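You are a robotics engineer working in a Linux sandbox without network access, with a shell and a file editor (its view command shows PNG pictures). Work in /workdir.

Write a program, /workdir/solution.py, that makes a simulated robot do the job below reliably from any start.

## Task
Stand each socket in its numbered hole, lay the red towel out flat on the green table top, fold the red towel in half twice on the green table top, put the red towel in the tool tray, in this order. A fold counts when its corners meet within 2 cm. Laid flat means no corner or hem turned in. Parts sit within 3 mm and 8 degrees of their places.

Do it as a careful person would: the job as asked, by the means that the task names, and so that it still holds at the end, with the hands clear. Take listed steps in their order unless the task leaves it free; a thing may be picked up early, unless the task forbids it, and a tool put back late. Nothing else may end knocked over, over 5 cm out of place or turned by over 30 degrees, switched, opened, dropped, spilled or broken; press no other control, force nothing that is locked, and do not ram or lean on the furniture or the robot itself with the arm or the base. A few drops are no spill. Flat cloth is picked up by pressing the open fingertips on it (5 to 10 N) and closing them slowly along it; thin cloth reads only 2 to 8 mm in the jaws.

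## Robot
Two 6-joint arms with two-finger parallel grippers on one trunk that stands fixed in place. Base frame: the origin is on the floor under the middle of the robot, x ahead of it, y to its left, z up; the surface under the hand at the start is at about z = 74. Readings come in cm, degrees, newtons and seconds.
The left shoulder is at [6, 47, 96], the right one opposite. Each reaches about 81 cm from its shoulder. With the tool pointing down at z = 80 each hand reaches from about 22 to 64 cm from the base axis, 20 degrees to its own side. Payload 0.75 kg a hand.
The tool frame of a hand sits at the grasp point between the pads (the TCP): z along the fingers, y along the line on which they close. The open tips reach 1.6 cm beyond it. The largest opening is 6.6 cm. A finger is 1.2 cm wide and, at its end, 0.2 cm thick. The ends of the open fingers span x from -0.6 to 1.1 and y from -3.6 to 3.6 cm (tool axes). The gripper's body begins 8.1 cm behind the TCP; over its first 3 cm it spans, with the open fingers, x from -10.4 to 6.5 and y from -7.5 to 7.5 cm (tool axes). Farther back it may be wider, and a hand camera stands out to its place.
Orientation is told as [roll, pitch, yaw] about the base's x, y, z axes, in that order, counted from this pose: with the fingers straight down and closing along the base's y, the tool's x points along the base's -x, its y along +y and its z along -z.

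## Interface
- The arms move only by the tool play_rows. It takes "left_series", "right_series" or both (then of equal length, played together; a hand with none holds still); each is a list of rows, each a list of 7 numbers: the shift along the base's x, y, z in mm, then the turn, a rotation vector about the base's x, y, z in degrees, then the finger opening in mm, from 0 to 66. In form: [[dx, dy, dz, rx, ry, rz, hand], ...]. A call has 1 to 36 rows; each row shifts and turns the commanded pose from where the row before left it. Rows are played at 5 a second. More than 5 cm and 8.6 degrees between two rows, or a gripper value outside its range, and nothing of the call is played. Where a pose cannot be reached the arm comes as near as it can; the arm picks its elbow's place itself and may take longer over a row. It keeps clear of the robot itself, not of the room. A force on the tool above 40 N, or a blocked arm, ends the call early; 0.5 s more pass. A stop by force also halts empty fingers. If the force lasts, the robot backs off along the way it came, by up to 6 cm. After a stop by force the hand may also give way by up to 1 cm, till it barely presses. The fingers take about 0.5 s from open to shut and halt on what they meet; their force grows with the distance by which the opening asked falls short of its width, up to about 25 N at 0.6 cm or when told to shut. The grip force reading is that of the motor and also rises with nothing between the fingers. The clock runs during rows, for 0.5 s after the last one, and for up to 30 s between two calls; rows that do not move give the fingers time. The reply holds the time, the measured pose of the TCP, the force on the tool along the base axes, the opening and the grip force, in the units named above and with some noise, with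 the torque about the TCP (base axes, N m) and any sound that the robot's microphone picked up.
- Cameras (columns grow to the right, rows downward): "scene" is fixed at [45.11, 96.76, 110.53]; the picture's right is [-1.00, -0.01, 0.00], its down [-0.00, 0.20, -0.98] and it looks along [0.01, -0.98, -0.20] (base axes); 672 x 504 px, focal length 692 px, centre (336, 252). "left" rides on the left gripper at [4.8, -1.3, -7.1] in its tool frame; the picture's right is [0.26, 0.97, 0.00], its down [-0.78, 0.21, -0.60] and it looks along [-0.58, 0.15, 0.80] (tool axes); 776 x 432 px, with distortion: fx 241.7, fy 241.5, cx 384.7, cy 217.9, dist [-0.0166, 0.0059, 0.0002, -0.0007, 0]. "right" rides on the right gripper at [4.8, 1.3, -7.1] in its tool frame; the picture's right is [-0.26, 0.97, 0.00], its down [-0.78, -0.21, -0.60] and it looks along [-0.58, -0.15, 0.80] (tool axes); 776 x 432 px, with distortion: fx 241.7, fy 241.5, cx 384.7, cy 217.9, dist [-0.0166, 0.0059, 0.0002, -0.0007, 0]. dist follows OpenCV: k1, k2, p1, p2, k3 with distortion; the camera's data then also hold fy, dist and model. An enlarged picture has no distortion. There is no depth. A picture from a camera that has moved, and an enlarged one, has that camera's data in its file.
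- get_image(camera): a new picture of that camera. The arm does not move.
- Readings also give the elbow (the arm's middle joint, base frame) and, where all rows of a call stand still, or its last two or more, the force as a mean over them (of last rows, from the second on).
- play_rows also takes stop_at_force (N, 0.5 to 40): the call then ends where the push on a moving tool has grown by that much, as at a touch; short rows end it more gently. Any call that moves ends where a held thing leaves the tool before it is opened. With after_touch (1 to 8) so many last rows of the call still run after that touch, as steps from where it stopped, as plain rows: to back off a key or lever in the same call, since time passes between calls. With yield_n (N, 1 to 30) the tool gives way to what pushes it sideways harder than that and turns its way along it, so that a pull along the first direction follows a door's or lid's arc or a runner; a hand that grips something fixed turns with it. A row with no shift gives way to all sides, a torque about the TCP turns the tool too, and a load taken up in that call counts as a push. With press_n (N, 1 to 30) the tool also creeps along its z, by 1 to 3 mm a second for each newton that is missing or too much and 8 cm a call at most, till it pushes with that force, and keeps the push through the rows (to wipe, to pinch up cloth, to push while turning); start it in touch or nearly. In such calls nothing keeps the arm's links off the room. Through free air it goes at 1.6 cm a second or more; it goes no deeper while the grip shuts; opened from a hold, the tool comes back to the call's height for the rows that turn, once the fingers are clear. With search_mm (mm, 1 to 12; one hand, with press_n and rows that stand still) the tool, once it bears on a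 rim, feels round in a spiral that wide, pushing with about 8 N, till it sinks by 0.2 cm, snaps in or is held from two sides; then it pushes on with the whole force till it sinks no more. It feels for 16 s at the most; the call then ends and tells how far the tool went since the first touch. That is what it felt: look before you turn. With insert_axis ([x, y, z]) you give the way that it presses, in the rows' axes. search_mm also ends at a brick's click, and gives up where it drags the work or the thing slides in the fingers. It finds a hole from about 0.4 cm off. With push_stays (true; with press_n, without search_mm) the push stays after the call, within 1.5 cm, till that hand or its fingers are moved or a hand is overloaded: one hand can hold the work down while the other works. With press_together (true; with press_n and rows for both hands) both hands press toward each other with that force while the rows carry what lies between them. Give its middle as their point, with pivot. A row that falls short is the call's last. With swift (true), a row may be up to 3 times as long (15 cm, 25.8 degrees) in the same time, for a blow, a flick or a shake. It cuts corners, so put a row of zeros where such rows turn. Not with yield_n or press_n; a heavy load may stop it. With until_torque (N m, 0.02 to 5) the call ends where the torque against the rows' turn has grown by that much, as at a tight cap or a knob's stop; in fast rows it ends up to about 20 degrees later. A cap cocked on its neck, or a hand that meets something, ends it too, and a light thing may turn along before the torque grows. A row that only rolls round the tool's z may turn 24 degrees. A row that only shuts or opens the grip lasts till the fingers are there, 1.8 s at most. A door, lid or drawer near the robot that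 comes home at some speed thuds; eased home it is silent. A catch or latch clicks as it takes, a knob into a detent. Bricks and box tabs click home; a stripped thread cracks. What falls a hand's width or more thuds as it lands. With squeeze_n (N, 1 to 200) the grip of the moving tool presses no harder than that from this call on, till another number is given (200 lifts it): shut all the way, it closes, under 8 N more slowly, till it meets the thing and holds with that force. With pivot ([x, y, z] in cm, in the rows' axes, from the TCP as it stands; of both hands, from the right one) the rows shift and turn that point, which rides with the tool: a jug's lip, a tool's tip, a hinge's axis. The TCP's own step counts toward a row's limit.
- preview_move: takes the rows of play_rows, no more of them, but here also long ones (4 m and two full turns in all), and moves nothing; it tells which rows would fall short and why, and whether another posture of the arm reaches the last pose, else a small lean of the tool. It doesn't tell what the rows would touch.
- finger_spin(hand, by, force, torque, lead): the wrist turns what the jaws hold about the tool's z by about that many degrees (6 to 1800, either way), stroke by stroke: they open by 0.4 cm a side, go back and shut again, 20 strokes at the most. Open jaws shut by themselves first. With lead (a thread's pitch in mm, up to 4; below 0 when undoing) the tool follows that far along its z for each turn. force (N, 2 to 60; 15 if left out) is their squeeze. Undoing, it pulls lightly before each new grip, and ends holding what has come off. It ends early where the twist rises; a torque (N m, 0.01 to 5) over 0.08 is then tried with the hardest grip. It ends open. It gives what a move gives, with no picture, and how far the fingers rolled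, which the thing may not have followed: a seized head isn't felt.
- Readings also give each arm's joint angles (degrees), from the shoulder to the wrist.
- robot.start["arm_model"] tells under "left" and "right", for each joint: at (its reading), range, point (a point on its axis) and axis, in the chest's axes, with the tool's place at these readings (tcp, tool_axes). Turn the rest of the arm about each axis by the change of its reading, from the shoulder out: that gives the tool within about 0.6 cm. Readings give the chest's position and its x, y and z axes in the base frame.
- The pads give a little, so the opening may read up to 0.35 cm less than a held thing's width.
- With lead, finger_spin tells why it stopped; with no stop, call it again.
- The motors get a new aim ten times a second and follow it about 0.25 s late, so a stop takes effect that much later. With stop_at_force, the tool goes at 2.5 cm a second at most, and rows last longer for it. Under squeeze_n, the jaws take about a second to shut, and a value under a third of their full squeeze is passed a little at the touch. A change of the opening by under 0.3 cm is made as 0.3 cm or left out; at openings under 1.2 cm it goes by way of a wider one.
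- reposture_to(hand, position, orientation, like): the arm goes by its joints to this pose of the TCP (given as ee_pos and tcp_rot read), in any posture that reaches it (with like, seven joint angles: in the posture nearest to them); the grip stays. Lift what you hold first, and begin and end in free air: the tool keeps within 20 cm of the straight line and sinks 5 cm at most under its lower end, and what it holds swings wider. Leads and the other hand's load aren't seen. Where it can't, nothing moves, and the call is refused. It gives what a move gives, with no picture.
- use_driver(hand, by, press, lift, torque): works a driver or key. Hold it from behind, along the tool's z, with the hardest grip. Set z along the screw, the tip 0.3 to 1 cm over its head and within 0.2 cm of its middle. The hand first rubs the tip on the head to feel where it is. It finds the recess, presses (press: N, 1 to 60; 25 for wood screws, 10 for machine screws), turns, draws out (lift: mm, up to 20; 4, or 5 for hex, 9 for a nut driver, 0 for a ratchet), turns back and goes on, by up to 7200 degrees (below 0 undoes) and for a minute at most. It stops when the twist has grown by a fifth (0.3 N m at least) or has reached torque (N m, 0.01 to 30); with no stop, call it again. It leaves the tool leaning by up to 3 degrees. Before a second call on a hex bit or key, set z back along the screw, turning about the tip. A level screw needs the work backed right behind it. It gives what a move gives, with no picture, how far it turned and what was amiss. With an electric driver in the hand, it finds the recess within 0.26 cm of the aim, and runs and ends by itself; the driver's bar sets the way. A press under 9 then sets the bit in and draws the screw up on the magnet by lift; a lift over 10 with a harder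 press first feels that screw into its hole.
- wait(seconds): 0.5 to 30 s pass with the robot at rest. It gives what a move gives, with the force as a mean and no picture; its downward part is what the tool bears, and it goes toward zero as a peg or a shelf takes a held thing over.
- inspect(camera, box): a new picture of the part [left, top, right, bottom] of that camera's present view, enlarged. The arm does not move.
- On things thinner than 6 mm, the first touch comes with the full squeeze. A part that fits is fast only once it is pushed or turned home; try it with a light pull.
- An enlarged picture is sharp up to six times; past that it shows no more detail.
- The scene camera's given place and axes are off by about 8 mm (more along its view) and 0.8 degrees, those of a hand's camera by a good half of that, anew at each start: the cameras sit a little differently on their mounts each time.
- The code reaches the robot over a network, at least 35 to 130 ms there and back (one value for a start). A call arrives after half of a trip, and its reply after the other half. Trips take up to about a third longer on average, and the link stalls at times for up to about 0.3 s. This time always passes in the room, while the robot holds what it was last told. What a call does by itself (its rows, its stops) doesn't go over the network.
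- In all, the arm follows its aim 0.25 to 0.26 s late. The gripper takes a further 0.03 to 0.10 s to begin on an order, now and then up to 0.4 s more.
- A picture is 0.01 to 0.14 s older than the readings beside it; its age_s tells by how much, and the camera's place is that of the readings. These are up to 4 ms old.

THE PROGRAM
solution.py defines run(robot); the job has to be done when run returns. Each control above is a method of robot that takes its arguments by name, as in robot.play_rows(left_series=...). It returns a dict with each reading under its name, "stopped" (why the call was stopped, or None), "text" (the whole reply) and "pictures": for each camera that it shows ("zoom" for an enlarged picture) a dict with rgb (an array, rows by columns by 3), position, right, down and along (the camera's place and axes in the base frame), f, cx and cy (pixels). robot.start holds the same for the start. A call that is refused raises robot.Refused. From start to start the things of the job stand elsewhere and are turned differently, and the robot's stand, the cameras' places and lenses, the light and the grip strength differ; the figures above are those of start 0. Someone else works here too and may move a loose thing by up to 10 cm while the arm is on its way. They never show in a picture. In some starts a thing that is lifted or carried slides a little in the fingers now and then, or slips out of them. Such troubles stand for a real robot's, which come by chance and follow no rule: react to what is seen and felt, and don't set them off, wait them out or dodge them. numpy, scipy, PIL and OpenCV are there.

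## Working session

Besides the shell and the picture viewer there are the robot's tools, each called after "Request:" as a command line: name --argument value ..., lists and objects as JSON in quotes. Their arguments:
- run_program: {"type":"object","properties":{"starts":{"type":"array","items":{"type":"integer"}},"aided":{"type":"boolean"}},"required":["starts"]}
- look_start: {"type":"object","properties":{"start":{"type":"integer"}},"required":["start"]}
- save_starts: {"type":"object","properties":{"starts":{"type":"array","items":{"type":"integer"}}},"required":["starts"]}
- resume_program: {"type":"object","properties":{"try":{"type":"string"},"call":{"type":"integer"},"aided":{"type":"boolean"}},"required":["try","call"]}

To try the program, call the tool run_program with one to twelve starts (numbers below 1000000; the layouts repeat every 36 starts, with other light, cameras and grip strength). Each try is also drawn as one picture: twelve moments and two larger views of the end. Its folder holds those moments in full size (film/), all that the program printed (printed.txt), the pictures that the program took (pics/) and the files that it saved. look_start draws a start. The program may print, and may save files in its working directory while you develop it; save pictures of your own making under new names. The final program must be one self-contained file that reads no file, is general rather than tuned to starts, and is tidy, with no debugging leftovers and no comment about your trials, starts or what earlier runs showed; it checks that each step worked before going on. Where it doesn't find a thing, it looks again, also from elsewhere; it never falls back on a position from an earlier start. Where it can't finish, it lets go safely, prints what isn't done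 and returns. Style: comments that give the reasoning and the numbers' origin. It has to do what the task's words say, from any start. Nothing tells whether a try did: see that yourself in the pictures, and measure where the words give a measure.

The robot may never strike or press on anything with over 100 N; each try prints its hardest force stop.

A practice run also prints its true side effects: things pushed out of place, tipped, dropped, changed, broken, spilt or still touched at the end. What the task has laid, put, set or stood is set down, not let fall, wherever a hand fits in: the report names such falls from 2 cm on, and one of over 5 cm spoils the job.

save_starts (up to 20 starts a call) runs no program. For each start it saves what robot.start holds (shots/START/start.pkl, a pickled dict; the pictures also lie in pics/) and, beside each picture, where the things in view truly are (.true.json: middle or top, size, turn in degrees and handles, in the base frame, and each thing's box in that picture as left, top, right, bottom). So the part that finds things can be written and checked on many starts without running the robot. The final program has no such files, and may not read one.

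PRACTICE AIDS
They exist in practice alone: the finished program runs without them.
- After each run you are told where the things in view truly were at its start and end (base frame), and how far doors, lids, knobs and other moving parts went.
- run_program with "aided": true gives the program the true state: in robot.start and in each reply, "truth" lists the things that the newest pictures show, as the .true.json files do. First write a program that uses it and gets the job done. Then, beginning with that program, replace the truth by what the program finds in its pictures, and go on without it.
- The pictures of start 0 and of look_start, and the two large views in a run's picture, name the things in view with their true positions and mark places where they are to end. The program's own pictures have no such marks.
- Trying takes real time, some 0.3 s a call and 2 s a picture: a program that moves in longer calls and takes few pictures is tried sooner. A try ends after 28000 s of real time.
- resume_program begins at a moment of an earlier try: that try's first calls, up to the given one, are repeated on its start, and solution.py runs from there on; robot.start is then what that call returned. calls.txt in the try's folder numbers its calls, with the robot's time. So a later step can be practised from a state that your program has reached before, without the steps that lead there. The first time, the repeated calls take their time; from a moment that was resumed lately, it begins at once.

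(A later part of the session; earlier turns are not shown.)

```bash
cd /workdir/dev; cat p3_sockets.py
```

```text
from p2_vision import *  # dev


# ---------------------------------------------------------------------------- the first look round

def looking(arm, place, tilt=0, roll=0):
    """A pose that leans out from the shoulder by tilt and is rolled about the fingers (degrees).
    The camera looks 36 degrees ahead of the fingers, so at a tilt of -25 it sees almost straight down."""
    place = np.array(place, float)
    return place, hand_axes(arm.radial(place), tilt * DEG) @ about_z(roll * DEG)


def survey(rig):
    """Look over the table with both hands and calibrate them; gives the right hand's views.
    The poses differ in reach, tilt and roll, so that the error of every joint shows."""
    tour = [(((38, 14, 95), -20, 0), ((45, -46, 95), -25, 0)),
            (((50, 18, 90), 15, 50), ((38, -44, 93), -15, -30)),
            (((42, 22, 88), -15, -50), ((55, -47, 95), -20, 0)),
            (((55, 22, 87), 20, 0), ((66, -44, 90), 20, 25)),
            (((46, 20, 90), 0, 0), ((52, -24, 90), 15, -55)),
            (((34, 30, 96), -10, 0), ((42, -2, 88), 5, 40))]
    calibration = Calibration(rig)
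    views = []
    for stops in tour:
        rig.move({arm: [looking(arm, *stop)] for arm, stop in zip(rig.arms, stops)}, rest=2)
        views += [rig.look(arm) for arm in rig.arms]
    for view in views:
        calibration.add(view)
    miss = calibration.solve()
    note('calibration', miss, len(calibration.links), *[a.errors for a in rig.arms])  # dev
    keep('errors', [a.errors for a in rig.arms])  # dev
    rig.wall, rig.front = find_wall(views[1::2]), find_front(views)
    note('wall', rig.wall, rig.front)  # dev
    return views[1::2]


# ---------------------------------------------------------------------------- the sockets

TILTS = np.array([15, 20, 25, 30, 35, 40]) * DEG     # beyond 40 the camera comes down on the sockets
HEADINGS = np.arange(-90, 91, 10) * DEG
# The fingers cross a socket's axis 0.6 below its top and end 0.8 beyond it. That leaves them
# half a cm over the block when the socket is home.
GRIP_HEIGHT = SOCKET_HEIGHT - 0.6
CARRY_HEIGHT = 81.2         # of a carried socket's foot: the arm may sag by 1.8, and sockets reach to 78.8
EASY_REACH = 66.5           # from the shoulder; with a tilt of 35 degrees this leaves 4 cm in hand
# Where to aim in turn, outward and sideways from a hole's middle. Chamfer and play catch a socket
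# within 0.15, and a picture tells distance worse than direction.
HOLE_AIMS = [(0, 0), (-0.13, 0), (0.13, 0), (0, 0.12), (0, -0.12), (-0.26, 0), (0.26, 0), (0, 0)]


def gripping(foot, axes):
    return foot + GRIP_HEIGHT * UP - (TIP - 0.8) * axes[:, 2], axes


def hooking(place, axes, depth=1.2):
    """The pose with the shut fingertips this deep in a hole, through the middle of its mouth."""
    return at_height(place, BLOCK_TOP) + (depth / -axes[2, 2] - TIP) * axes[:, 2], axes


class Sockets:
    """Stands the sockets in the block, with the right hand. Holes that are out of reach or too
    near the wall are brought nearer: the fingertips, shut in an empty hole, slide the block, and
    slide it back before the last holes are filled."""

    def __init__(self, rig, views):
        self.rig, self.arm = rig, rig.right
        self.empty = list(range(5))
        self.towel = find_red(views, Plan(BENCH_LOW, BENCH_HIGH, 1.0))
        self.tray, self.standing = None, {}
        self.read_tray(views[:3])
        self.block = find_block(views[2:5], self.empty)
        self.home = None            # where the block is to end
        self.grip = None            # the held socket's foot and axis, in the tool's axes

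    # ------------------------------------------------------------ looking

    def read_tray(self, views):
        """Tell the sockets in the tray apart by their widths; the jaws check this later."""
        tray = find_tray(views)
        self.tray = self.tray if tray is None else tray
        found = [] if self.tray is None else find_sockets(views, self.tray)
        cost = np.array([[(circle[2] + 0.12 - SOCKET_WIDTHS[i]) ** 2 for circle in found] for i in self.empty])
        self.standing = {self.empty[row]: at_height(found[column], TRAY_FLOOR)
                         for row, column in zip(*optimize.linear_sum_assignment(cost))}
        note('tray', self.tray, 'standing', self.standing, 'found', *found)  # dev

    def look_from(self, stops):
        views = []
        for place, tilt, roll in stops:
            place = at_height(np.maximum(place[:2], [30, self.rig.wall + 13]), place[2])
            self.rig.travel(self.arm, looking(self.arm, place, tilt, roll), rest=2,
                            opening=FULL_OPEN if self.grip is None else None)
            views.append(self.rig.look(self.arm))
        return views

    def look_at_tray(self):
        middle = np.array([42, -47]) if self.tray is None else self.tray[:2]
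        self.read_tray(self.look_from([(at_height(middle + shift, 93), tilt, roll) for shift, tilt, roll in
                                       (((6, 2), -25, 0), ((-2, 4), -15, -25), ((9, -3), -20, 20))]))

    def look_at_block(self):
        """Find the block anew: from just short of where it should be, then from farther off. If
        someone has moved it, its home has moved with it."""
        middle = np.array([68, -45]) if self.block is None else self.block[:2]
        out = middle - self.arm.shoulder[:2]
        near = self.arm.shoulder[:2] + unit(out) * min(norm(out) - 7, 61)
        views = []
        for stops in ([(at_height(near, 90), 15, 0)],
                      [(at_height(near + [-5, 7], 93), 0, -20), (at_height(near + [-5, -7], 93), 0, 20)],
                      [((52, -22, 93), 0, -30), ((50, -48, 96), -15, 0)]):
            views += self.look_from(stops)
            block = find_block(views, self.empty)
            if block is not None:
                self.block = block
                return
        raise Trouble("the socket block was not found")

    def follow_block(self):
        """Find a block that is not where it was left. Someone has moved it, and so its home."""
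        before = self.block
        self.look_at_block()
        if norm(self.block[:2] - before[:2]) > 2:
            self.home = self.home + self.block[:2] - before[:2]

    # ------------------------------------------------------------ what the arm can reach

    def headings(self, foot, tilt):
        """The headings at which a socket standing here can be held and lifted, the best first."""
        def ease(heading):
            axes = hand_axes(heading, tilt)
            return self.rig.fits(self.arm, gripping(foot, axes), gripping(at_height(foot, CARRY_HEIGHT), axes))

        eases = {heading: ease(heading) for heading in HEADINGS}
        return sorted((heading for heading in HEADINGS if eases[heading] > 0),
                      key=lambda heading: 0.05 * abs(heading - self.arm.radial(foot)) - min(eases[heading], 8 * DEG))

    def seat(self, index, shift=0):
        return at_height(placed(self.block, HOLES[index]) + shift, BLOCK_TOP - HOLE_DEPTH)

    def reaches(self, index, shift=0, tilts=TILTS[:-1]):
        return any(self.headings(self.seat(index, shift), tilt) for tilt in tilts[::-1])

    def choose_grip(self, foot, seat):
        """Axes for picking up and for setting down. They share their tilt, so the socket arrives
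        upright; the least tilt that will do gives the camera the best view of the hole."""
        for tilt in TILTS:
            for there, here in itertools.product(self.headings(seat, tilt)[:3], self.headings(foot, tilt)):
                start, goal = (gripping(at_height(place, CARRY_HEIGHT), hand_axes(heading, tilt))
                               for place, heading in ((foot, here), (seat, there)))
                if min(self.arm.margin(pose) for pose in self.rig.way(start, goal, 0)) > 0:
                    return start[1], goal[1]
        return None

    # ------------------------------------------------------------ sliding the block

    def clearance(self, shift):
        """The gaps that the shifted block leaves: to wall or towel, and to the tray."""
        block = self.block + np.r_[shift, np.zeros(4)]
        edge = placed(block, border(BLOCK_SIZE, 2.0))
        return (min(edge[:, 1].min() - self.rig.wall, beyond(block, BLOCK_SIZE, self.towel).min(initial=9) + 1.5),
                beyond(self.tray, TRAY_SIZE, edge).min())

    def fetching_shift(self, holes):
        """The shift that brings these holes within easy reach. The block stays off wall and towel;
        only where it must, it nudges the tray, by no more than 3 of the 5 cm that are allowed."""
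        least, best = min(1.0, self.clearance(np.zeros(2))[0] - 0.05), (np.inf, None)
        for step in ring(1.0, 24):
            for shift in np.arange(17)[:, None] * step:
                gap, tray_gap = self.clearance(shift)
                if gap < least or tray_gap < -3:
                    break
                places = placed(self.block, HOLES[holes]) + shift
                far = norm(places - self.arm.shoulder[:2]).max() - EASY_REACH
                cost = (max(far, 0) + 2 * max(far - 3, 0) + max(self.rig.wall + 8 - places[:, 1].min(), 0)
                        + 1.5 * max(1.5 - tray_gap, 0) + 0.1 * norm(shift))
                best = min(best, (cost, shift), key=lambda choice: choice[0])
        return best[1]

    def hook_path(self, index, shift):
        """Places and axes for sliding the block by a hole, each with the least tilt that reaches."""
        places = placed(self.block, HOLES[index]) + np.linspace(0, 1, 2 + int(norm(shift) / 5))[:, None] * shift
        for swing in np.array([0, -20, -40]) * DEG:
            heading = self.arm.radial(places[0]) + swing
            axes = [next((hand_axes(heading, tilt) for tilt in np.r_[TILTS, 45 * DEG] if self.rig.fits(
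                self.arm, *[hooking(place, hand_axes(heading, tilt), depth) for depth in (1.2, -3.5)]) > 0), None)
                for place in places]
            if all(each is not None for each in axes):
                return places, axes
        return None

    def slide_block(self, shift):
        """Slide the block, and look where it has got to. The fingers wedge in the hole, so the block
        hardly turns; still, a hole on the line of the slide and ahead of the middle is best."""
        rig, arm = self.rig, self.arm

        def lever(index):
            along, across = own(np.r_[self.block[:2], bearing(shift)], placed(self.block, HOLES[index]))
            return abs(across) - 0.3 * along

        for index in sorted(self.empty, key=lever):
            path = self.hook_path(index, shift)
            if path is not None:
                break
        else:
            return False
        places, axes = path
        note('slide', index, shift, 'from', self.block, 'tilts', [int(np.arccos(-a[2, 2]) / DEG + .5) for a in axes])  # dev
        rig.travel(arm, hooking(places[0], axes[0], -3.5), opening=0.0, rest=1)
        seen, length = refine_block(rig.look(arm), self.block, self.empty)
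        note('slide look', seen, length)  # dev
        if length < 8:
            self.follow_block()
            return True
        places = places + placed(seen, HOLES[index]) - places[0]
        rig.go(arm, hooking(places[0], axes[0], -1.0), speed=6)
        rig.go(arm, hooking(places[0], axes[0]), speed=3)
        note('hooked', arm.tip(), hooking(places[0], axes[0])[0] - arm.pose()[0])  # dev
        if arm.tip()[2] < seen[3] - 0.5:
            for place, turned in zip(places[1:], axes[1:]):
                rig.go(arm, hooking(place, turned), speed=5)
                note('slid', arm.tip(), hooking(place, turned)[0] - arm.pose()[0], arm.force)  # dev
            self.block = seen + np.r_[shift, np.zeros(4)]
        self.withdraw(5)
        self.look_at_block()
        note('slid to', self.block)  # dev
        return True

    def slide_home(self):
        """Slide the block back as far as its empty holes stay within reach."""
        way = self.home - self.block[:2]
        for share in np.arange(1, 0, -0.05):
            if norm(share * way) < 1.5:
                return False
            if all(self.reaches(index, share * way) for index in self.empty) and self.slide_block(share * way):
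                return True

    def withdraw(self, distance):
        place, axes = self.arm.pose()
        self.rig.go(self.arm, (place + distance * unit(UP - axes[:, 2]), axes), speed=8)

    # ------------------------------------------------------------ one socket

    def holding(self, index):
        """The pads give, so the jaws read a mm less than the socket's width."""
        return abs(self.arm.opening + 0.1 - SOCKET_WIDTHS[index]) < 0.3

    def held(self):
        place, axes = self.arm.pose()
        return place + axes @ self.grip[0], axes @ self.grip[1]

    def note_grip(self, foot, axis):
        place, axes = self.arm.pose()
        self.grip = axes.T @ (foot - place), axes.T @ axis

    def close_on(self, index, foot, axis):
        """Shut the jaws on a socket and measure how it sits in them."""
        self.rig.jaws({self.arm: [0.0, 0.0]})
        place, axes = self.arm.pose()
        # Shutting has drawn the socket to the middle between the jaws.
        foot = foot - axes[:, 1] * ((foot + GRIP_HEIGHT * axis - place) @ axes[:, 1])
        foot, axis, share = refine_socket(self.rig.look(self.arm), foot, axis, SOCKET_WIDTHS[index],
                                          np.array([0.12, 0.12, 0.04, 0.008]))
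        self.note_grip(foot, axis)
        note('in hand', self.arm.opening, *self.grip, share)  # dev

    def let_go(self, index):
        self.rig.jaws({self.arm: [SOCKET_WIDTHS[index] + 1.4] * 2})
        self.grip = None

    def pick(self, index, axes):
        """Grip a socket and lift it; True if it is in the hand then."""
        rig, arm, width = self.rig, self.arm, SOCKET_WIDTHS[index]
        foot = self.standing.pop(index)
        rig.travel(arm, gripping(foot + 4.5 * UP, axes), opening=width + 2.6, rest=1)
        tops = [top for top in socket_tops(rig.look(arm), foot[2] + SOCKET_HEIGHT) if norm(top[:2] - foot[:2]) < 1.5]
        note('pick', index, foot, 'seen', *tops)  # dev
        if not tops:
            return False
        foot = at_height(tops[0], foot[2])
        rig.go(arm, gripping(foot + 1.5 * UP, axes), speed=8)
        rig.go(arm, gripping(foot, axes), speed=4)
        rig.settle({arm: gripping(foot, axes)}, within=0.3, tries=2)
        foot, _, share = refine_socket(rig.look(arm), foot, UP, width, np.array([0.25, 0.25, 0.08, 1e-3]))
        note('at socket', arm.pose()[0] - gripping(foot, axes)[0], share)  # dev
        self.close_on(index, foot, UP)
        gripped = int(np.abs(SOCKET_WIDTHS - 0.1 - arm.opening).argmin())
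        if gripped != index or not self.holding(index):
            if self.holding(gripped) and gripped in self.standing:
                self.standing[index], self.standing[gripped] = self.standing[gripped], foot
            self.let_go(max(index, gripped))
            self.withdraw(4)
            return False
        place, turned = arm.pose()
        rig.go(arm, (place + (CARRY_HEIGHT - foot[2]) * UP, turned), speed=10)
        return self.holding(index)

    def check_grip(self, view, index):
        """Measure the socket in the hand again; widely, if the picture shows that it has slid."""
        same, slid = (refine_socket(view, *self.held(), SOCKET_WIDTHS[index], np.array(spread))
                      for spread in ([0.05, 0.05, 0.05, 0.008], [0.3, 0.3, 0.4, 0.1]))
        note('check grip', same[0] - self.held()[0], same[2], slid[0] - self.held()[0], slid[1], slid[2])  # dev
        self.note_grip(*(slid if slid[2] > same[2] + 0.08 else same)[:2])

    def from_hole(self, index):
        return self.held()[0] - block_points(self.block, HOLES[index])

    def over_hole(self, index, axes, height):
        """The pose near axes that holds the socket upright, its foot this high over its hole."""
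        axes = turn(np.cross(axes @ self.grip[1], UP)) @ axes
        return block_points(self.block, HOLES[index]) + height * UP - axes @ self.grip[0], axes

    def steer(self, index, offset, **options):
        """Take the socket's foot to this offset from the mouth of its hole."""
        axes = self.over_hole(index, self.arm.pose()[1], 0)[1]
        target = block_points(self.block, HOLES[index]) + offset
        self.rig.go(self.arm, self.arm.steered(self.grip[0], target, axes), speed=3, **options)
        note('steer', offset, self.from_hole(index), self.arm.force)  # dev

    def enter(self, index, aim):
        """Line the socket up just over its hole and dip it in; True if it has entered.
        The dip is the shoulder's alone: it is on its way down already, so no dead band shows, and
        a socket that lands on the rim stays there, pressed with a few newtons."""
        arm = self.arm
        out = unit(at_height(self.held()[0] - arm.shoulder, 0))
        lean = (arm.shoulder[2] - BLOCK_TOP) / norm(self.held()[0][:2] - arm.shoulder[:2])

        def on_arc(height):
            return (aim[0] + lean * height) * out + aim[1] * np.cross(UP, out) + height * UP

        for height in (0.9, 0.5, 0.4, 0.35, 0.3):
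            now = self.from_hole(index)
            if now[2] > max(height, 0.5) + 0.15 or norm(now - on_arc(now[2])) > 0.05:
                self.steer(index, on_arc(min(height, now[2] - 0.05)))
        self.rig.go(arm, arm.dipped(arm.pose(), self.from_hole(index)[2] + 0.85), speed=2, rest=1)
        note('dip', aim, self.from_hole(index), arm.force)  # dev
        return self.from_hole(index)[2] < -0.35

    def push_home(self, index):
        """Lower an entered socket until it sinks no more, let go and look; True if it is seated."""
        for _ in range(3):
            before = self.from_hole(index)
            self.steer(index, np.r_[before[:2], -HOLE_DEPTH - 0.4], rest=1)
            if self.from_hole(index)[2] < max(0.3 - HOLE_DEPTH, before[2] - 9) or self.from_hole(index)[2] > before[2] - 0.1:
                break
        if self.from_hole(index)[2] > 0.7 - HOLE_DEPTH:
            return False
        foot, axis = self.held()
        self.let_go(index)
        view = self.rig.look(self.arm)
        seat = at_height(foot, self.block[3] - HOLE_DEPTH)
        down, up = (refine_socket(view, *guess, SOCKET_WIDTHS[index], np.array([0.1, 0.1, 0.1, 0.02]), hidden=HOLE_DEPTH)
                    for guess in ((seat, UP), (foot, axis)))
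        foot, axis, _ = up if up[2] > down[2] + 0.1 else down
        note('seated', down[0] - seat, down[2], up[0] - seat, up[1], up[2])  # dev
        if foot[2] < seat[2] + 0.4:
            return True
        self.close_on(index, foot, axis)
        return False

    def insert(self, index, axes):
        """Bring the held socket over its hole and lower it in; True once it is seated.
        Socket and hole are measured in the same picture, so the arm's own errors drop out."""
        rig, arm = self.rig, self.arm
        height = CARRY_HEIGHT - BLOCK_TOP
        rig.travel(arm, self.over_hole(index, axes, height), height=0)
        for aim in HOLE_AIMS:
            if not self.holding(index):
                return False
            if self.from_hole(index)[2] > 3:
                rig.go(arm, self.over_hole(index, axes, 2.4), speed=8, rest=1)
            view = rig.look(arm)
            self.check_grip(view, index)
            block, length = refine_block(view, np.r_[self.block[:3], self.level], self.empty)
            note('over hole', block, length)  # dev
            if length < 9:
                self.follow_block()
                if not self.reaches(index, tilts=TILTS):
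                    return False
                rig.travel(arm, self.over_hole(index, axes, height), height=0)
                continue
            self.block = block
            note('foot', self.from_hole(index))  # dev
            if norm(self.from_hole(index)[:2]) > 0.7:
                rig.go(arm, self.over_hole(index, axes, 1.8), speed=5)
                note('again', self.from_hole(index))  # dev
            if self.enter(index, aim) and self.push_home(index):
                return True
            place, turned = arm.pose()
            rig.go(arm, (place + (1.6 - self.from_hole(index)[2]) * UP, turned), speed=4, rest=1)
        return False

    def place(self, index):
        grips = self.choose_grip(self.standing[index], self.seat(index))
        note('PLACE', index, grips and [int(np.arccos(-a[2, 2]) / DEG + .5) for a in grips], grips and [int(bearing(a[:, 2]) / DEG) for a in grips], 'R', norm(self.seat(index)[:2] - self.arm.shoulder[:2]))  # dev
        if grips is None:
            raise Trouble("no grip takes the %d socket to its hole" % SOCKET_NAMES[index])
        foot, self.level = self.standing[index], self.block[3]
        if self.pick(index, grips[0]) and self.insert(index, grips[1]):
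            self.empty.remove(index)
        elif self.grip is not None and self.holding(index):
            self.put_back(index, foot, grips[0])
        else:
            note('LOST', index, TRUTH.get(['thirteen', 'seventeen', 'nineteen', 'twenty-two', 'twenty-seven'][index] + ' millimetre socket'))  # dev
            self.grip = None
            return
        self.withdraw(4.5)

    def put_back(self, index, foot, axes):
        """Stand the held socket where it was taken from."""
        axes = turn(np.cross(axes @ self.grip[1], UP)) @ axes
        place = foot - axes @ self.grip[0]
        self.rig.travel(self.arm, (place + 2.5 * UP, axes), height=place[2] + CARRY_HEIGHT - foot[2])
        self.rig.go(self.arm, (place - 0.2 * UP, axes), speed=3, rest=1)
        self.standing[index] = at_height(self.held()[0], foot[2])
        self.let_go(index)

    def run(self):
        if self.block is None:
            self.look_at_block()
        self.home = self.block[:2]
        slides = looks = 0
        for _ in range(30):
            if not self.empty:
                return
            # Farthest first, so that no socket stands between the camera and the next hole.
            order = sorted(self.empty, key=lambda i: -norm(self.seat(i)[:2] - self.arm.shoulder[:2]))
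            # The last hole stays empty for sliding the block back.
            awkward = [i for i in order if not self.reaches(i, self.home - self.block[:2])][:len(order) - 1]
            wanted = awkward or order
            if slides < 8 and not awkward and norm(self.home - self.block[:2]) > 2.5 and self.slide_home():
                slides += 1
            elif slides < 8 and not self.reaches(wanted[0]) and self.fetch(wanted):
                slides += 1
            elif wanted[0] in self.standing:
                self.place(wanted[0])
            elif looks < 4:
                self.look_at_tray()
                looks += 1
            else:
                raise Trouble("socket not found")

    def fetch(self, holes):
        shift = self.fetching_shift(holes)
        return norm(shift) > 0.5 and self.slide_block(shift)
```

```bash
cd /workdir/dev; cat p2_vision.py; cat t_seq.py t_stage.py t_o2.py mock.py x6.py devlib.py
```

```text
from p1_core import *  # dev


# ---------------------------------------------------------------------------- finding the hard things

# The parts, measured in close pictures. Sockets and holes go from the 13 to the 27.
SOCKET_NAMES = (13, 17, 19, 22, 27)
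SOCKET_WIDTHS = np.array([2.16, 2.42, 2.70, 3.08, 3.72])
SOCKET_HEIGHT, CHAMFER = 3.8, 0.1
BLOCK_SIZE, BLOCK_TOP, HOLE_DEPTH = np.array([24.0, 6.2]), TABLE + 2.6, 1.6
HOLES = np.array([[-9.78, 0.7], [-5.61, 0.7], [-1.15, 0.7], [3.61, 0.7], [8.86, 0.7]])
HOLE_WIDTHS = np.array([2.28, 2.55, 2.83, 3.19, 3.82])
TRAY_SIZE, TRAY_FLOOR, TRAY_RIM = np.array([28.5, 22.5]), TABLE + 0.4, TABLE + 2.2


# The part of the room that the hands can work in.
BENCH_LOW, BENCH_HIGH = (20, -70), (95, 45)


def placed(pose, points):
    """Points of a thing's own plan, put where the thing lies; its pose is (x, y, yaw)."""
    return pose[:2] + np.asarray(points, float) @ about_z(pose[2])[:2, :2].T


def own(pose, points):
    """The reverse of placed()."""
    return (np.asarray(points)[..., :2] - pose[:2]) @ about_z(pose[2])[:2, :2]


def beyond(pose, size, points):
    """How far points lie outside a rectangle; below zero inside it."""
    return (np.abs(own(pose, points)) - size / 2).max(-1)


def ring(radius, count=32):
    """Points round a circle, counterclockwise."""
    return radius * direction(np.arange(count) * 2 * np.pi / count).T


def border(size, step=0.5):
    """Points round a rectangle, counterclockwise."""
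    corners = np.array([[1, 1], [-1, 1], [-1, -1], [1, -1], [1, 1]]) * size / 2
    return np.concatenate([np.linspace(a, b, int(norm(b - a) / step), endpoint=False)
                           for a, b in zip(corners, corners[1:])])


def pieces(line, closed=True):
    """The short straight pieces of a line, each as its two ends."""
    return np.stack([line, np.roll(line, -1, 0)], 1)[:None if closed else -1]


def edge_profiles(view, image, outline, span):
    """Across each piece of an outline, from span pixels to its left to as many to its right: by
    how much the image falls (or, if it has colours, differs) within 2.5 pixels. Also gives the
    pieces' middles in the picture, their normals and the steps along these."""
    ends = view.pixels(outline)
    along = unit(ends[:, 1] - ends[:, 0])
    middles, normals = ends.mean(1), np.stack([-along[:, 1], along[:, 0]], -1)
    steps = np.arange(-span - 1.25, span + 1.3, 0.25)
    line = middles[:, None] + steps[:, None] * normals[:, None]
    profile = cv2.remap(image, line.astype(np.float32), None, cv2.INTER_CUBIC, borderValue=[np.nan] * 3)
    fall = np.nan_to_num(profile[:, :-10] - profile[:, 10:])
    return fall if image.ndim == 2 else norm(fall), middles, normals, steps[5:-5]


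def fit_outline(view, image, outline, start, spread, reach, least):
    """Lay a thing's outline(values) on the edges in a picture. Edges are sought within reach
    pixels, and count if the image falls by least there. spread tells how far each value may be
    expected from its start. Gives the values, and which pieces lie on an edge."""
    values, spread = np.array(start, float), np.array(spread, float)
    for span in (reach, max(reach / 2, 2), 2, 2):
        fall, middles, normals, steps = edge_profiles(view, image, outline(values), span)
        # The middle of the steepest stretch is steadier than its single steepest point.
        near = np.abs(steps - steps[fall.argmax(1), None]) <= 1.5
        share = near * np.maximum(fall - 0.7 * fall.max(1, keepdims=True), 0)
        goal = (middles * normals).sum(1) + share @ steps / (share.sum(1) + 1e-9)
        seen = (fall.max(1) > least) & (np.abs(steps[fall.argmax(1)]) < span - 0.1)

        def misses(trial):
            return (view.pixels(outline(trial)).mean(1) * normals).sum(1) - goal

        for scale in (span / 2, span / 4 + 0.2, 0.6):
            miss = misses(values)
            slopes = np.array([(misses(values + step) - miss) / 1e-3 for step in np.diag(1e-3 * spread)])
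            weight = seen / (1 + (miss / scale) ** 2)
            values = values - spread * np.linalg.solve((slopes * weight) @ slopes.T + np.eye(len(values)),
                                                       slopes @ (weight * miss) + (values - start) / spread)
    return values, seen & (np.abs(misses(values)) < 1.0)


# Points round one finger, from its inner face outward, with 3 mm to spare (tool axes).
FINGER = np.array([[-0.8, -0.25, 1.9], [1.0, -0.25, 1.9], [1.0, 0.7, 1.9], [-0.8, 0.7, 1.9], [2.2, 3.5, -2.5],
                   [-2.5, -0.3, -8.0], [2.0, -0.3, -8.0], [3.2, 5.0, -6.0], [-2.5, 5.0, -8.0]])


def unhidden(view):
    """The pixels of a view that its own fingers leave free."""
    place, axes = view.arm.forward(view.read + view.arm.errors[:6])
    camera, camera_axes = view.pose()
    free = np.ones(view.rgb.shape[:2], np.uint8)
    for side in (-1, 1):
        points = place + ((FINGER + [0, view.opening / 2, 0]) * [1, side, 1]) @ axes.T
        # The fingers begin beside the lens; what lies there is drawn as if a cm in front of it.
        points += np.outer(np.maximum(1 - (points - camera) @ camera_axes[:, 2], 0), camera_axes[:, 2])
        cv2.fillConvexPoly(free, cv2.convexHull(view.pixels(points).astype(np.int32)), 0)
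    return free > 0


def smooth_colours(view):
    return cv2.GaussianBlur((view.rgb * view.arm.balance / 255).astype(np.float32), (0, 0), 0.6)


def warmth(view):
    """Red less blue: high on wood and on the tray, about zero on the table, on steel and in holes."""
    colours = smooth_colours(view)
    return colours[..., 0] - colours[..., 2]


def wood_or_tray(view):
    """Wood (hue 29 to 36) and tray (39 to 50) are both far more saturated than the walls (0.3)."""
    hue, saturation, _ = view.colours()
    warm = warmth(view) * ((hue > 18) & (hue < 62) & (saturation > 0.42))
    # The holes are wood as well, but not half as bright as the top beside them.
    return (warm > 0.05) & (warm > 0.5 * cv2.dilate(cv2.blur(warm, (3, 3)), disc(14)))


def best_match(plan, image, pattern, radius, yaws):
    """The pose at which pattern(own points) agrees best with a plan view, and that score."""
    count = int(radius / plan.cell)
    grid = plan.cell * np.stack(np.mgrid[-count:count + 1, -count:count + 1], -1)
    best = (-np.inf, None)
    for yaw in yaws:
        kernel = pattern(own(np.array([0, 0, yaw]), grid)).astype(np.float32)
        score = cv2.filter2D(image.astype(np.float32), -1, kernel, borderType=cv2.BORDER_CONSTANT)
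        if score.max() > best[0]:
            best = score.max(), np.r_[plan.place(np.unravel_index(score.argmax(), score.shape)), yaw]
    return best[1], best[0]


def block_points(block, points):
    """Points of the block's top in space. Its pose goes on with the top's height and slopes as a
    picture shows them: they take up what the calibration has left of the camera's errors."""
    return at_height(placed(block, points), 0) + UP * (block[3] + points @ block[4:])[..., None]


def refine_block(view, block, empty, reach=0.8):
    """The block's pose from its edges, and how many cm of them agree with it. The edges are the
    rims of the empty holes, and those edges of the top that hide their side face."""
    camera, edge = view.pose()[0], pieces(border(BLOCK_SIZE))
    a, b = edge[:, 1] - edge[:, 0], own(block, camera) - edge[:, 0]
    lines = np.concatenate([edge[a[:, 0] * b[:, 1] - a[:, 1] * b[:, 0] > 0]]
                           + [pieces(HOLES[i] + ring(HOLE_WIDTHS[i] / 2)[::-1]) for i in empty])
    pixels = reach * view.focal[0] / norm(at_height(block[:2], BLOCK_TOP) - camera)
    block, good = fit_outline(view, warmth(view), lambda pose: block_points(pose, lines),
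                              np.r_[block[:4], 0, 0], (1, 1, 0.1, 0.1, 0.003, 0.003),
                              min(pixels, 14), 0.035)
    return block, norm(lines[good, 1] - lines[good, 0]).sum()


def find_block(views, empty):
    """The block: a strip of wood with a row of holes, with no wood or tray beside it."""
    plan = Plan(BENCH_LOW, BENCH_HIGH, 0.3)
    wood = np.max([view.from_above(plan, BLOCK_TOP, wood_or_tray(view).astype(np.float32))
                   * view.sees(plan, BLOCK_TOP, 2.6) for view in views], axis=0)

    def pattern(points):
        outside = beyond(np.zeros(3), BLOCK_SIZE, points)
        holes = [norm(points - hole) < width / 2 for hole, width in zip(HOLES, HOLE_WIDTHS)]
        top = (outside < 0) & ~np.any(holes, 0)
        bare = 0.5 * ((outside > 0) & (outside < 1.5)) + sum(holes[i] for i in empty)
        return top / top.sum() - 1.3 * bare / bare.sum()

    rough, _ = best_match(plan, wood, pattern, 14.5, np.arange(0, 360, 5) * DEG)
    # The strip may be matched end for end, or one hole along, if fingers hide an end: edges decide.
    guesses = [np.r_[placed(rough, [shift, 0]), rough[2] + half, BLOCK_TOP]
               for shift in (0, -4.6, 4.6) for half in (0, np.pi)]
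    block, length = max((refine_block(view, guess, empty) for view in views for guess in guesses),
                        key=lambda fit: fit[1])
    note('find_block', block, length)  # dev
    return block if length > 22 + 4 * len(empty) else None


def socket_outline(foot, axis, width, camera, hidden):
    """What a camera sees of a socket's outline: the top rim, both flanks and the foot's near half,
    unless a hole hides so much of its height."""
    to_camera = camera - foot
    near = unit(to_camera - (to_camera @ axis) * axis)
    across = np.cross(axis, near)
    flank = np.arccos(min(width / 2 / (to_camera @ near), 1))

    def points(angles, heights, radius=width / 2):
        angles, heights = np.broadcast_arrays(angles, heights)
        return (foot + radius * (np.outer(np.cos(angles), near) + np.outer(np.sin(angles), across))
                + np.outer(heights, axis))

    front, low = np.linspace(-flank, flank, 19), np.linspace(hidden + 0.2, 2.4, 11)
    lines = [points(np.linspace(0.8, 2 * np.pi - 0.8, 25), SOCKET_HEIGHT, width / 2 - CHAMFER),
             points(front / 2, SOCKET_HEIGHT, width / 2 - CHAMFER)[::2], points(front, SOCKET_HEIGHT - CHAMFER)[::2],
             points(flank, low), points(-flank, low)] + ([] if hidden else [points(front, CHAMFER)])
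    return np.concatenate([pieces(line, closed=False) for line in lines])


def refine_socket(view, foot, axis, width, spread, hidden=0):
    """A socket near the fingers, from a guess: its foot, its axis and the share of its outline
    that was found. spread: how far it may be off along x, y and z, and turned in the jaws."""
    camera, image = view.pose()[0], smooth_colours(view)
    jaws = view.arm.forward(view.read + view.arm.errors[:6])[1][:, 1]

    def moved(values):
        turned = turn(jaws * values[3]) @ axis
        return foot + values[:3] + 0.8 * SOCKET_HEIGHT * (axis - turned), turned

    def outline(values):
        return socket_outline(*moved(values), width, camera, hidden)

    def score(values):
        # The root keeps a few strong edges of other things from outweighing the whole outline.
        return np.sqrt(edge_profiles(view, image, outline(values), 0)[0]).mean() - 0.002 * ((values / spread) ** 2).sum()

    values, trials = np.zeros(4), np.random.default_rng(0).normal(size=(250, 4))
    for scale in (1.0, 0.4, 0.15):
        values = max([values, *(values + scale * trials * spread)], key=score)
    values, good = fit_outline(view, image, outline, values, spread, 2, 0.04)
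    return *moved(values), good.mean()


def find_tray(views):
    """The tray's pose: the one large yellow patch."""
    plan = Plan(BENCH_LOW, BENCH_HIGH, 0.3)
    votes = 0
    for view in views:
        hue, saturation, value = view.colours()
        yellow = (hue > 36) & (hue < 62) & (saturation > 0.55) & (value > 0.08)
        votes += view.from_above(plan, TRAY_RIM, np.float32(yellow) - view.green()) * view.sees(plan, TRAY_RIM, 2.0)

    def pattern(points):
        outside = beyond(np.zeros(3), TRAY_SIZE, points)
        return ((outside < 0) * 2.0 - (outside < 2)) / (outside < 0).sum()

    tray, score = best_match(plan, np.clip(votes, -1, 1), pattern, 21, np.arange(0, 180, 3) * DEG)
    note('find_tray', tray, score)  # dev
    return tray if score > 0.5 else None


def find_wall(views):
    """The y at which the green top ends on the right, where a wall stands."""
    plan = Plan((30, -80), (80, -30), 0.25)
    green = np.max([view.from_above(plan, TABLE, np.uint8(view.green() & (view.colours()[1] > 0.22)))
                    * view.sees(plan, TABLE, 2.0) for view in views], axis=0)
    green = cv2.morphologyEx(green, cv2.MORPH_OPEN, disc(3))
    # Things hide the edge in places, but never show green beyond it.
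    return plan.place([0, np.percentile(green.argmax(1)[green.any(1)], 15)])[1]


def find_front(views):
    """The x at which the green top begins, in front of the robot."""
    plan = Plan((15, -25), (45, 25), 0.25)
    green = np.max([view.from_above(plan, TABLE, np.uint8(view.green() & (view.colours()[1] > 0.22) & unhidden(view)))
                    * view.sees(plan, TABLE, 2.0) for view in views], axis=0)
    green = cv2.morphologyEx(green, cv2.MORPH_OPEN, disc(3))
    return plan.place([np.percentile(green.argmax(0)[green.any(0)], 8), 0])[0]


def find_red(views, plan):
    """The points of a plan that the red towel covers or hides."""
    return plan.points[np.any([view.from_above(plan, TABLE + 1, np.uint8(view.red())) * view.sees(plan, TABLE, 2.0)
                               for view in views], axis=0)]


def socket_tops(view, top):
    """Tops of standing sockets at this height, as (x, y, width). Their sides mirror the tray, but
    their tops mirror the ceiling: each is a colourless disc with yellow all round."""
    camera = view.pose()[0]
    plan = Plan.around(camera, min(1.8 * (camera[2] - top), 35), 0.08)
    warm = warmth(view)
    # The second term in the divisor keeps the noise of black pixels from counting as colour.
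    tint = warm / (view.colours()[2] + 0.25 * cv2.dilate(cv2.blur(warm, (5, 5)), disc(20)) + 0.01)
    plain = cv2.morphologyEx(view.from_above(plan, top, np.uint8(tint < 0.38)), cv2.MORPH_OPEN, disc(1))
    count, labels, stats, _ = cv2.connectedComponentsWithStats(plain)
    found = []
    for label in range(1, count):
        if not 1.2 < stats[label, cv2.CC_STAT_AREA] * plan.cell ** 2 < 15:
            continue
        hull = cv2.convexHull(np.argwhere(labels == label))
        centre, radius = cv2.minEnclosingCircle(hull)
        if cv2.contourArea(hull) < 0.6 * np.pi * radius ** 2:
            continue
        guess = np.r_[plan.place(centre), 2 * np.sqrt(cv2.contourArea(hull) / np.pi) * plan.cell]
        circle, good = fit_outline(view, -tint, lambda c: at_height(pieces(c[:2] + ring(c[2] / 2)), top),
                                   guess, (0.5, 0.5, 0.5), 4, 0.15)
        if good.mean() > 0.6 and 1.6 < circle[2] < 4.2:
            found.append(circle)
    return found


def find_sockets(views, tray):
    """The sockets that stand in the tray, from the narrowest to the widest."""
    groups = []
    for view in views:
        for circle in socket_tops(view, TRAY_FLOOR + SOCKET_HEIGHT):
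            if beyond(tray, TRAY_SIZE, circle) < 0:
                group = next((group for group in groups if norm(group[0][:2] - circle[:2]) < 1.2), None)
                groups.append([circle]) if group is None else group.append(circle)
    return sorted((np.median(group, axis=0) for group in groups), key=lambda circle: circle[2])
import sys,re,glob,os
for a in sys.argv[1:]:
  for p in sorted(glob.glob('/workdir/runs/'+a), key=lambda p:int(p.split('start')[1])):
    out=[]
    for l in open(p+'/notes.txt'):
        t=l.split('] ',1)[-1].strip(); c=re.match(r'\[c(\d+)',l)
        if t.startswith('MODE'): out.append('M'+t[5:8])
        elif t.startswith('OUTLINE'): out.append('a'+t.split()[2]+('' if t.endswith('None') else '/f'+t[-1])+'|')
        elif t.startswith('CHOSEN'):
            m=re.findall(r'\] -?[\d.]+ (\w+)',t); out.append('c%s:'%c.group(1)+''.join(x[0] for x in m))
        elif t.startswith('spread'): out.append('out' if 'True' in t else 'in')
        elif t.startswith('pinch ('):
            v=[float(x) for x in re.findall(r', ([\d.]+), [\d.]+\)',t.split('[')[0])]
            if min(v)<0.1: out.append('MISS')
        elif 'left the tool' in t: out.append('SLIP')
        elif t.startswith('STOPPED'): out.append('STOP')
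        elif t.startswith('KEY') and (not out or out[-1]!='key'): out.append('key')
        elif t.startswith('eased'): out.append('s'+t.split()[2][:2])
        elif t.startswith('FLAT'): out.append('FLAT@'+re.search(r' t(\d+)',l).group(1))
        elif t.startswith('DRAG'): out.append('c%s:DRAG'%c.group(1)+t.split()[-1][0])
        elif t.startswith(('FOLD','STOW','TRAIL','HOVER','REOPEN','RELAY')): out.append(t[:22])
        elif t.startswith('HALVES'): out.append(re.sub(r'\s+',' ',t))
        elif t.startswith('MEET'): out.append(re.sub(r'\s+',' ',t.split(' z ')[0]))
        elif 'Traceback' in t: out.append('CRASH')
    print(os.path.basename(p),' '.join(out))
import sys,re,ast,numpy as np
np.set_printoptions(precision=1,suppress=True,linewidth=200)
for a in sys.argv[1:]:
    n,cs=a.split(':'); lo,hi=map(int,cs.split('-')); print('==',n)
    for l in open('/workdir/runs/%s/notes.txt'%n.replace('_','_start')):
        m=re.match(r'\[c(\d+) t(\d+) w\d+\] (.*)',l)
        if not m or not lo<=int(m.group(1))<=hi: continue
        t=m.group(3); k=re.search(r'\[\[.*\]\]',t)
        if k and not t.startswith('pinch ('):
            c=np.array(ast.literal_eval(k.group(0))); print(' c'+m.group(1),t.split()[0].ljust(8),' '.join(str(x) for x in c),' | 0-1',c[0]-c[1],'3-2',c[3]-c[2])
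        elif not t.startswith(('MEET','OUTLINE')): print(' c'+m.group(1),t[:200])
# usage: t_o2.py COLS run:call[,call..] ...   (outline at or after the call)
from t_out import *
ims=[];lab=[]; cols=int(sys.argv[1]); rad=float(os.environ.get('RAD',27))
for a in sys.argv[2:]:
    n,cs=a.split(':'); n=n.replace('_','_start'); r=Run(n); O=outlines(r)
    if '-' in cs: lo,hi=map(int,cs.split('-')); sel=[x for x in O if lo<=x[0]<=hi]
    else: sel=[next(x for x in O if x[0]>=int(c)) for c in cs.split(',')]
    for c,views in sel:
        o=Outline(views); im,px=top(views,o.middle,rad,cell=rad/270)
        if not os.environ.get('NOLINE'): cv2.polylines(im,[px(o.line)],True,(255,255,255),1)
        t=r.truth[c].get('red towel')
        if t:
            for i,p in enumerate(t['own_corners']):
                q=tuple(int(a) for a in px(p)); cv2.circle(im,q,3,(255,255,0),-1); cv2.putText(im,str(i),(q[0]+4,q[1]+7),0,0.7,(255,255,0),2)
        ims.append(im); lab.append('%s c%d a%d'%(n.replace('start',''),c,o.area))
mont(ims,'/workdir/v/a.jpg',cols,min(540,1600//cols),lab)
from t_out import *
import p4_towel, hooks, sys
np.set_printoptions(precision=1,suppress=True,linewidth=200)
class Rob:
    last={'left_gripper_force':0,'right_gripper_force':0}
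    def get_image(s,**k): pass
def mockrig(r,front=26):
    rig=r.rig; rig.front=front; rig.wall=-63.6; rig.robot=Rob(); rig.n=0
    def play(rows,openings,**o):
        for arm in rows:
            aim=rows[arm][-1][1]
            for st,a in rows[arm]:
                assert norm(st[:3])<=50 and norm(st[3:])<=8.6,(arm.name,st)
                if a is not None:
                    m=arm.margin(arm.forward(a[0]+arm.errors[:6]))
                    if m<-3*DEG: print('   margin',arm.name,m/DEG,arm.forward(a[0])[0]); break
            if aim is not None: arm.read,arm.lead=aim
            arm.asked=openings[arm][-1]; arm.opening=max(arm.asked,0.25)
        rig.n+=len(rows[arm])/5+0.6
        g=rig.hand_gap(rig.left.pose(),rig.right.pose())
        if g<2: print('   gap',g)
        return True
    rig.play=play; rig.look=lambda arm: None
    return rig
def wire(*mods):
    for m in mods:
        for k in ('keep','tw','label','CLOCK'): setattr(m,k,getattr(hooks,k))
        m.note=lambda *a: print(*['%.2f'%x if isinstance(x,float) else x for x in a])
    hooks.note=lambda *a: None
from mock import *
import time
wire(p4_towel)
rng=np.random.default_rng(0)
for name in sys.argv[1:]:
    r=Run(name); rig=mockrig(r,31 if name.endswith('start0') or name.endswith('31') else 26)
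    for a in rig.arms: a.squeeze=25
    t=Towel(rig,[(np.array([40,-47,1.57]),TRAY_SIZE,78.5)])
    def home(): rig.move({arm: arm.by_joints(reaching_look(arm, (38, arm.side * 15, 105), arm.side * -30)) for arm in rig.arms})
    home(); t.look=home; t.stretch=lambda g: 27.0; t.halves=lambda g: np.array([16.5,16.5])
    Outline.has_moved=lambda s,v: False
    for c,v in outlines(r):
        hooks.TRUTH.update(r.truth[c]); t0=time.time(); t.outline=o=Outline(v); f=o.folds(); print('--',name,c,int(o.area),f,o.depths,o.widths,'%.1f'%o.dent); rig.n=0
        if f is None: t.open_further()
        elif f==0: t.fold_lengthwise()
        elif f==1: t.fold_crosswise(8.0)
        else:
            g=t.take_quarter()
            if g:
                g = g.turned(-np.pi / 2); L = 16.5
                t.touch_down([g], [np.array([44.0, -20.0])], np.array([0, -1]), L, L + 7, 1.5); t.let_go([g])
        home(); print('cpu %.1f sim %.0f'%(time.time()-t0,rig.n))
import pickle, numpy as np, cv2, json, glob, os
def loadpic(f):
    d=json.load(open(f[:-4]+'.json')); d={k:(np.array(v,float) if isinstance(v,list) else v) for k,v in d.items()}
    d['rgb']=cv2.imread(f)[:,:,::-1].copy(); return d
def start(s): return pickle.load(open(f'/workdir/shots/{s}/start.pkl','rb'))
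class Fake:
    def __init__(s,st): s.start=st
def true(s):
    th={}
    for c in ('scene','right','left'):
        for t in json.load(open(f'/workdir/shots/{s%36}/pics/000_{c}.true.json'))['things']: th[t['name']]=t
    return th
class Run:
    """Views of a recorded run, keyed by my call number."""
    def __init__(s,name,core=None):
        import p1_core as C
        d='/workdir/runs/'+name; s.d=d
        s.log=pickle.load(open(d+'/log.pkl','rb')); s.state={k:v for k,v in pickle.load(open(d+'/state.pkl','rb')).items()}
        st=s.log[0][2]
        if 'arm_model' not in st or len(st.get('pictures',{}))<3: st=pickle.loads([v for k,v in s.state.items() if k[1]=='start'][0])
        s.rig=C.Rig(Fake(st)); s.V={}; s.truth={}; s.pose={}; T={t['name']:t for t in st.get('truth',[])}
        fs=sorted((f for f in glob.glob(d+'/pics/*.png') if '/000_' not in f),key=lambda f:int(os.path.basename(f).split('_')[0]))
        n=sum(1 for x in s.log[1:] if x[0] in('get_image','inspect')); fs=fs[len(fs)-n:]; s.files={}
        for c,(n,a,r) in enumerate(s.log):
            if c==0: continue
            T=dict(T); T.update({t['name']:t for t in r.get('truth',[])}); s.truth[c]=T
            if n in('get_image','inspect'):
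                f=fs[len(s.files)]; s.files[c]=f
                if a['camera']!='scene': s.V[c]=C.View(loadpic(f),getattr(s.rig,a['camera']))
            elif 'left_ee_pos' in r:
                for arm in s.rig.arms: arm.take(r)
        s.errors()
    def get(s,tag,upto=1e9):
        k=[k for k in s.state if k[1]==tag and k[0]<=upto]
        return pickle.loads(s.state[max(k)]) if k else None
    def errors(s,upto=1e9):
        e=s.get('errors',upto)
        if e is not None:
            for a,x in zip(s.rig.arms,e): a.errors=x
```

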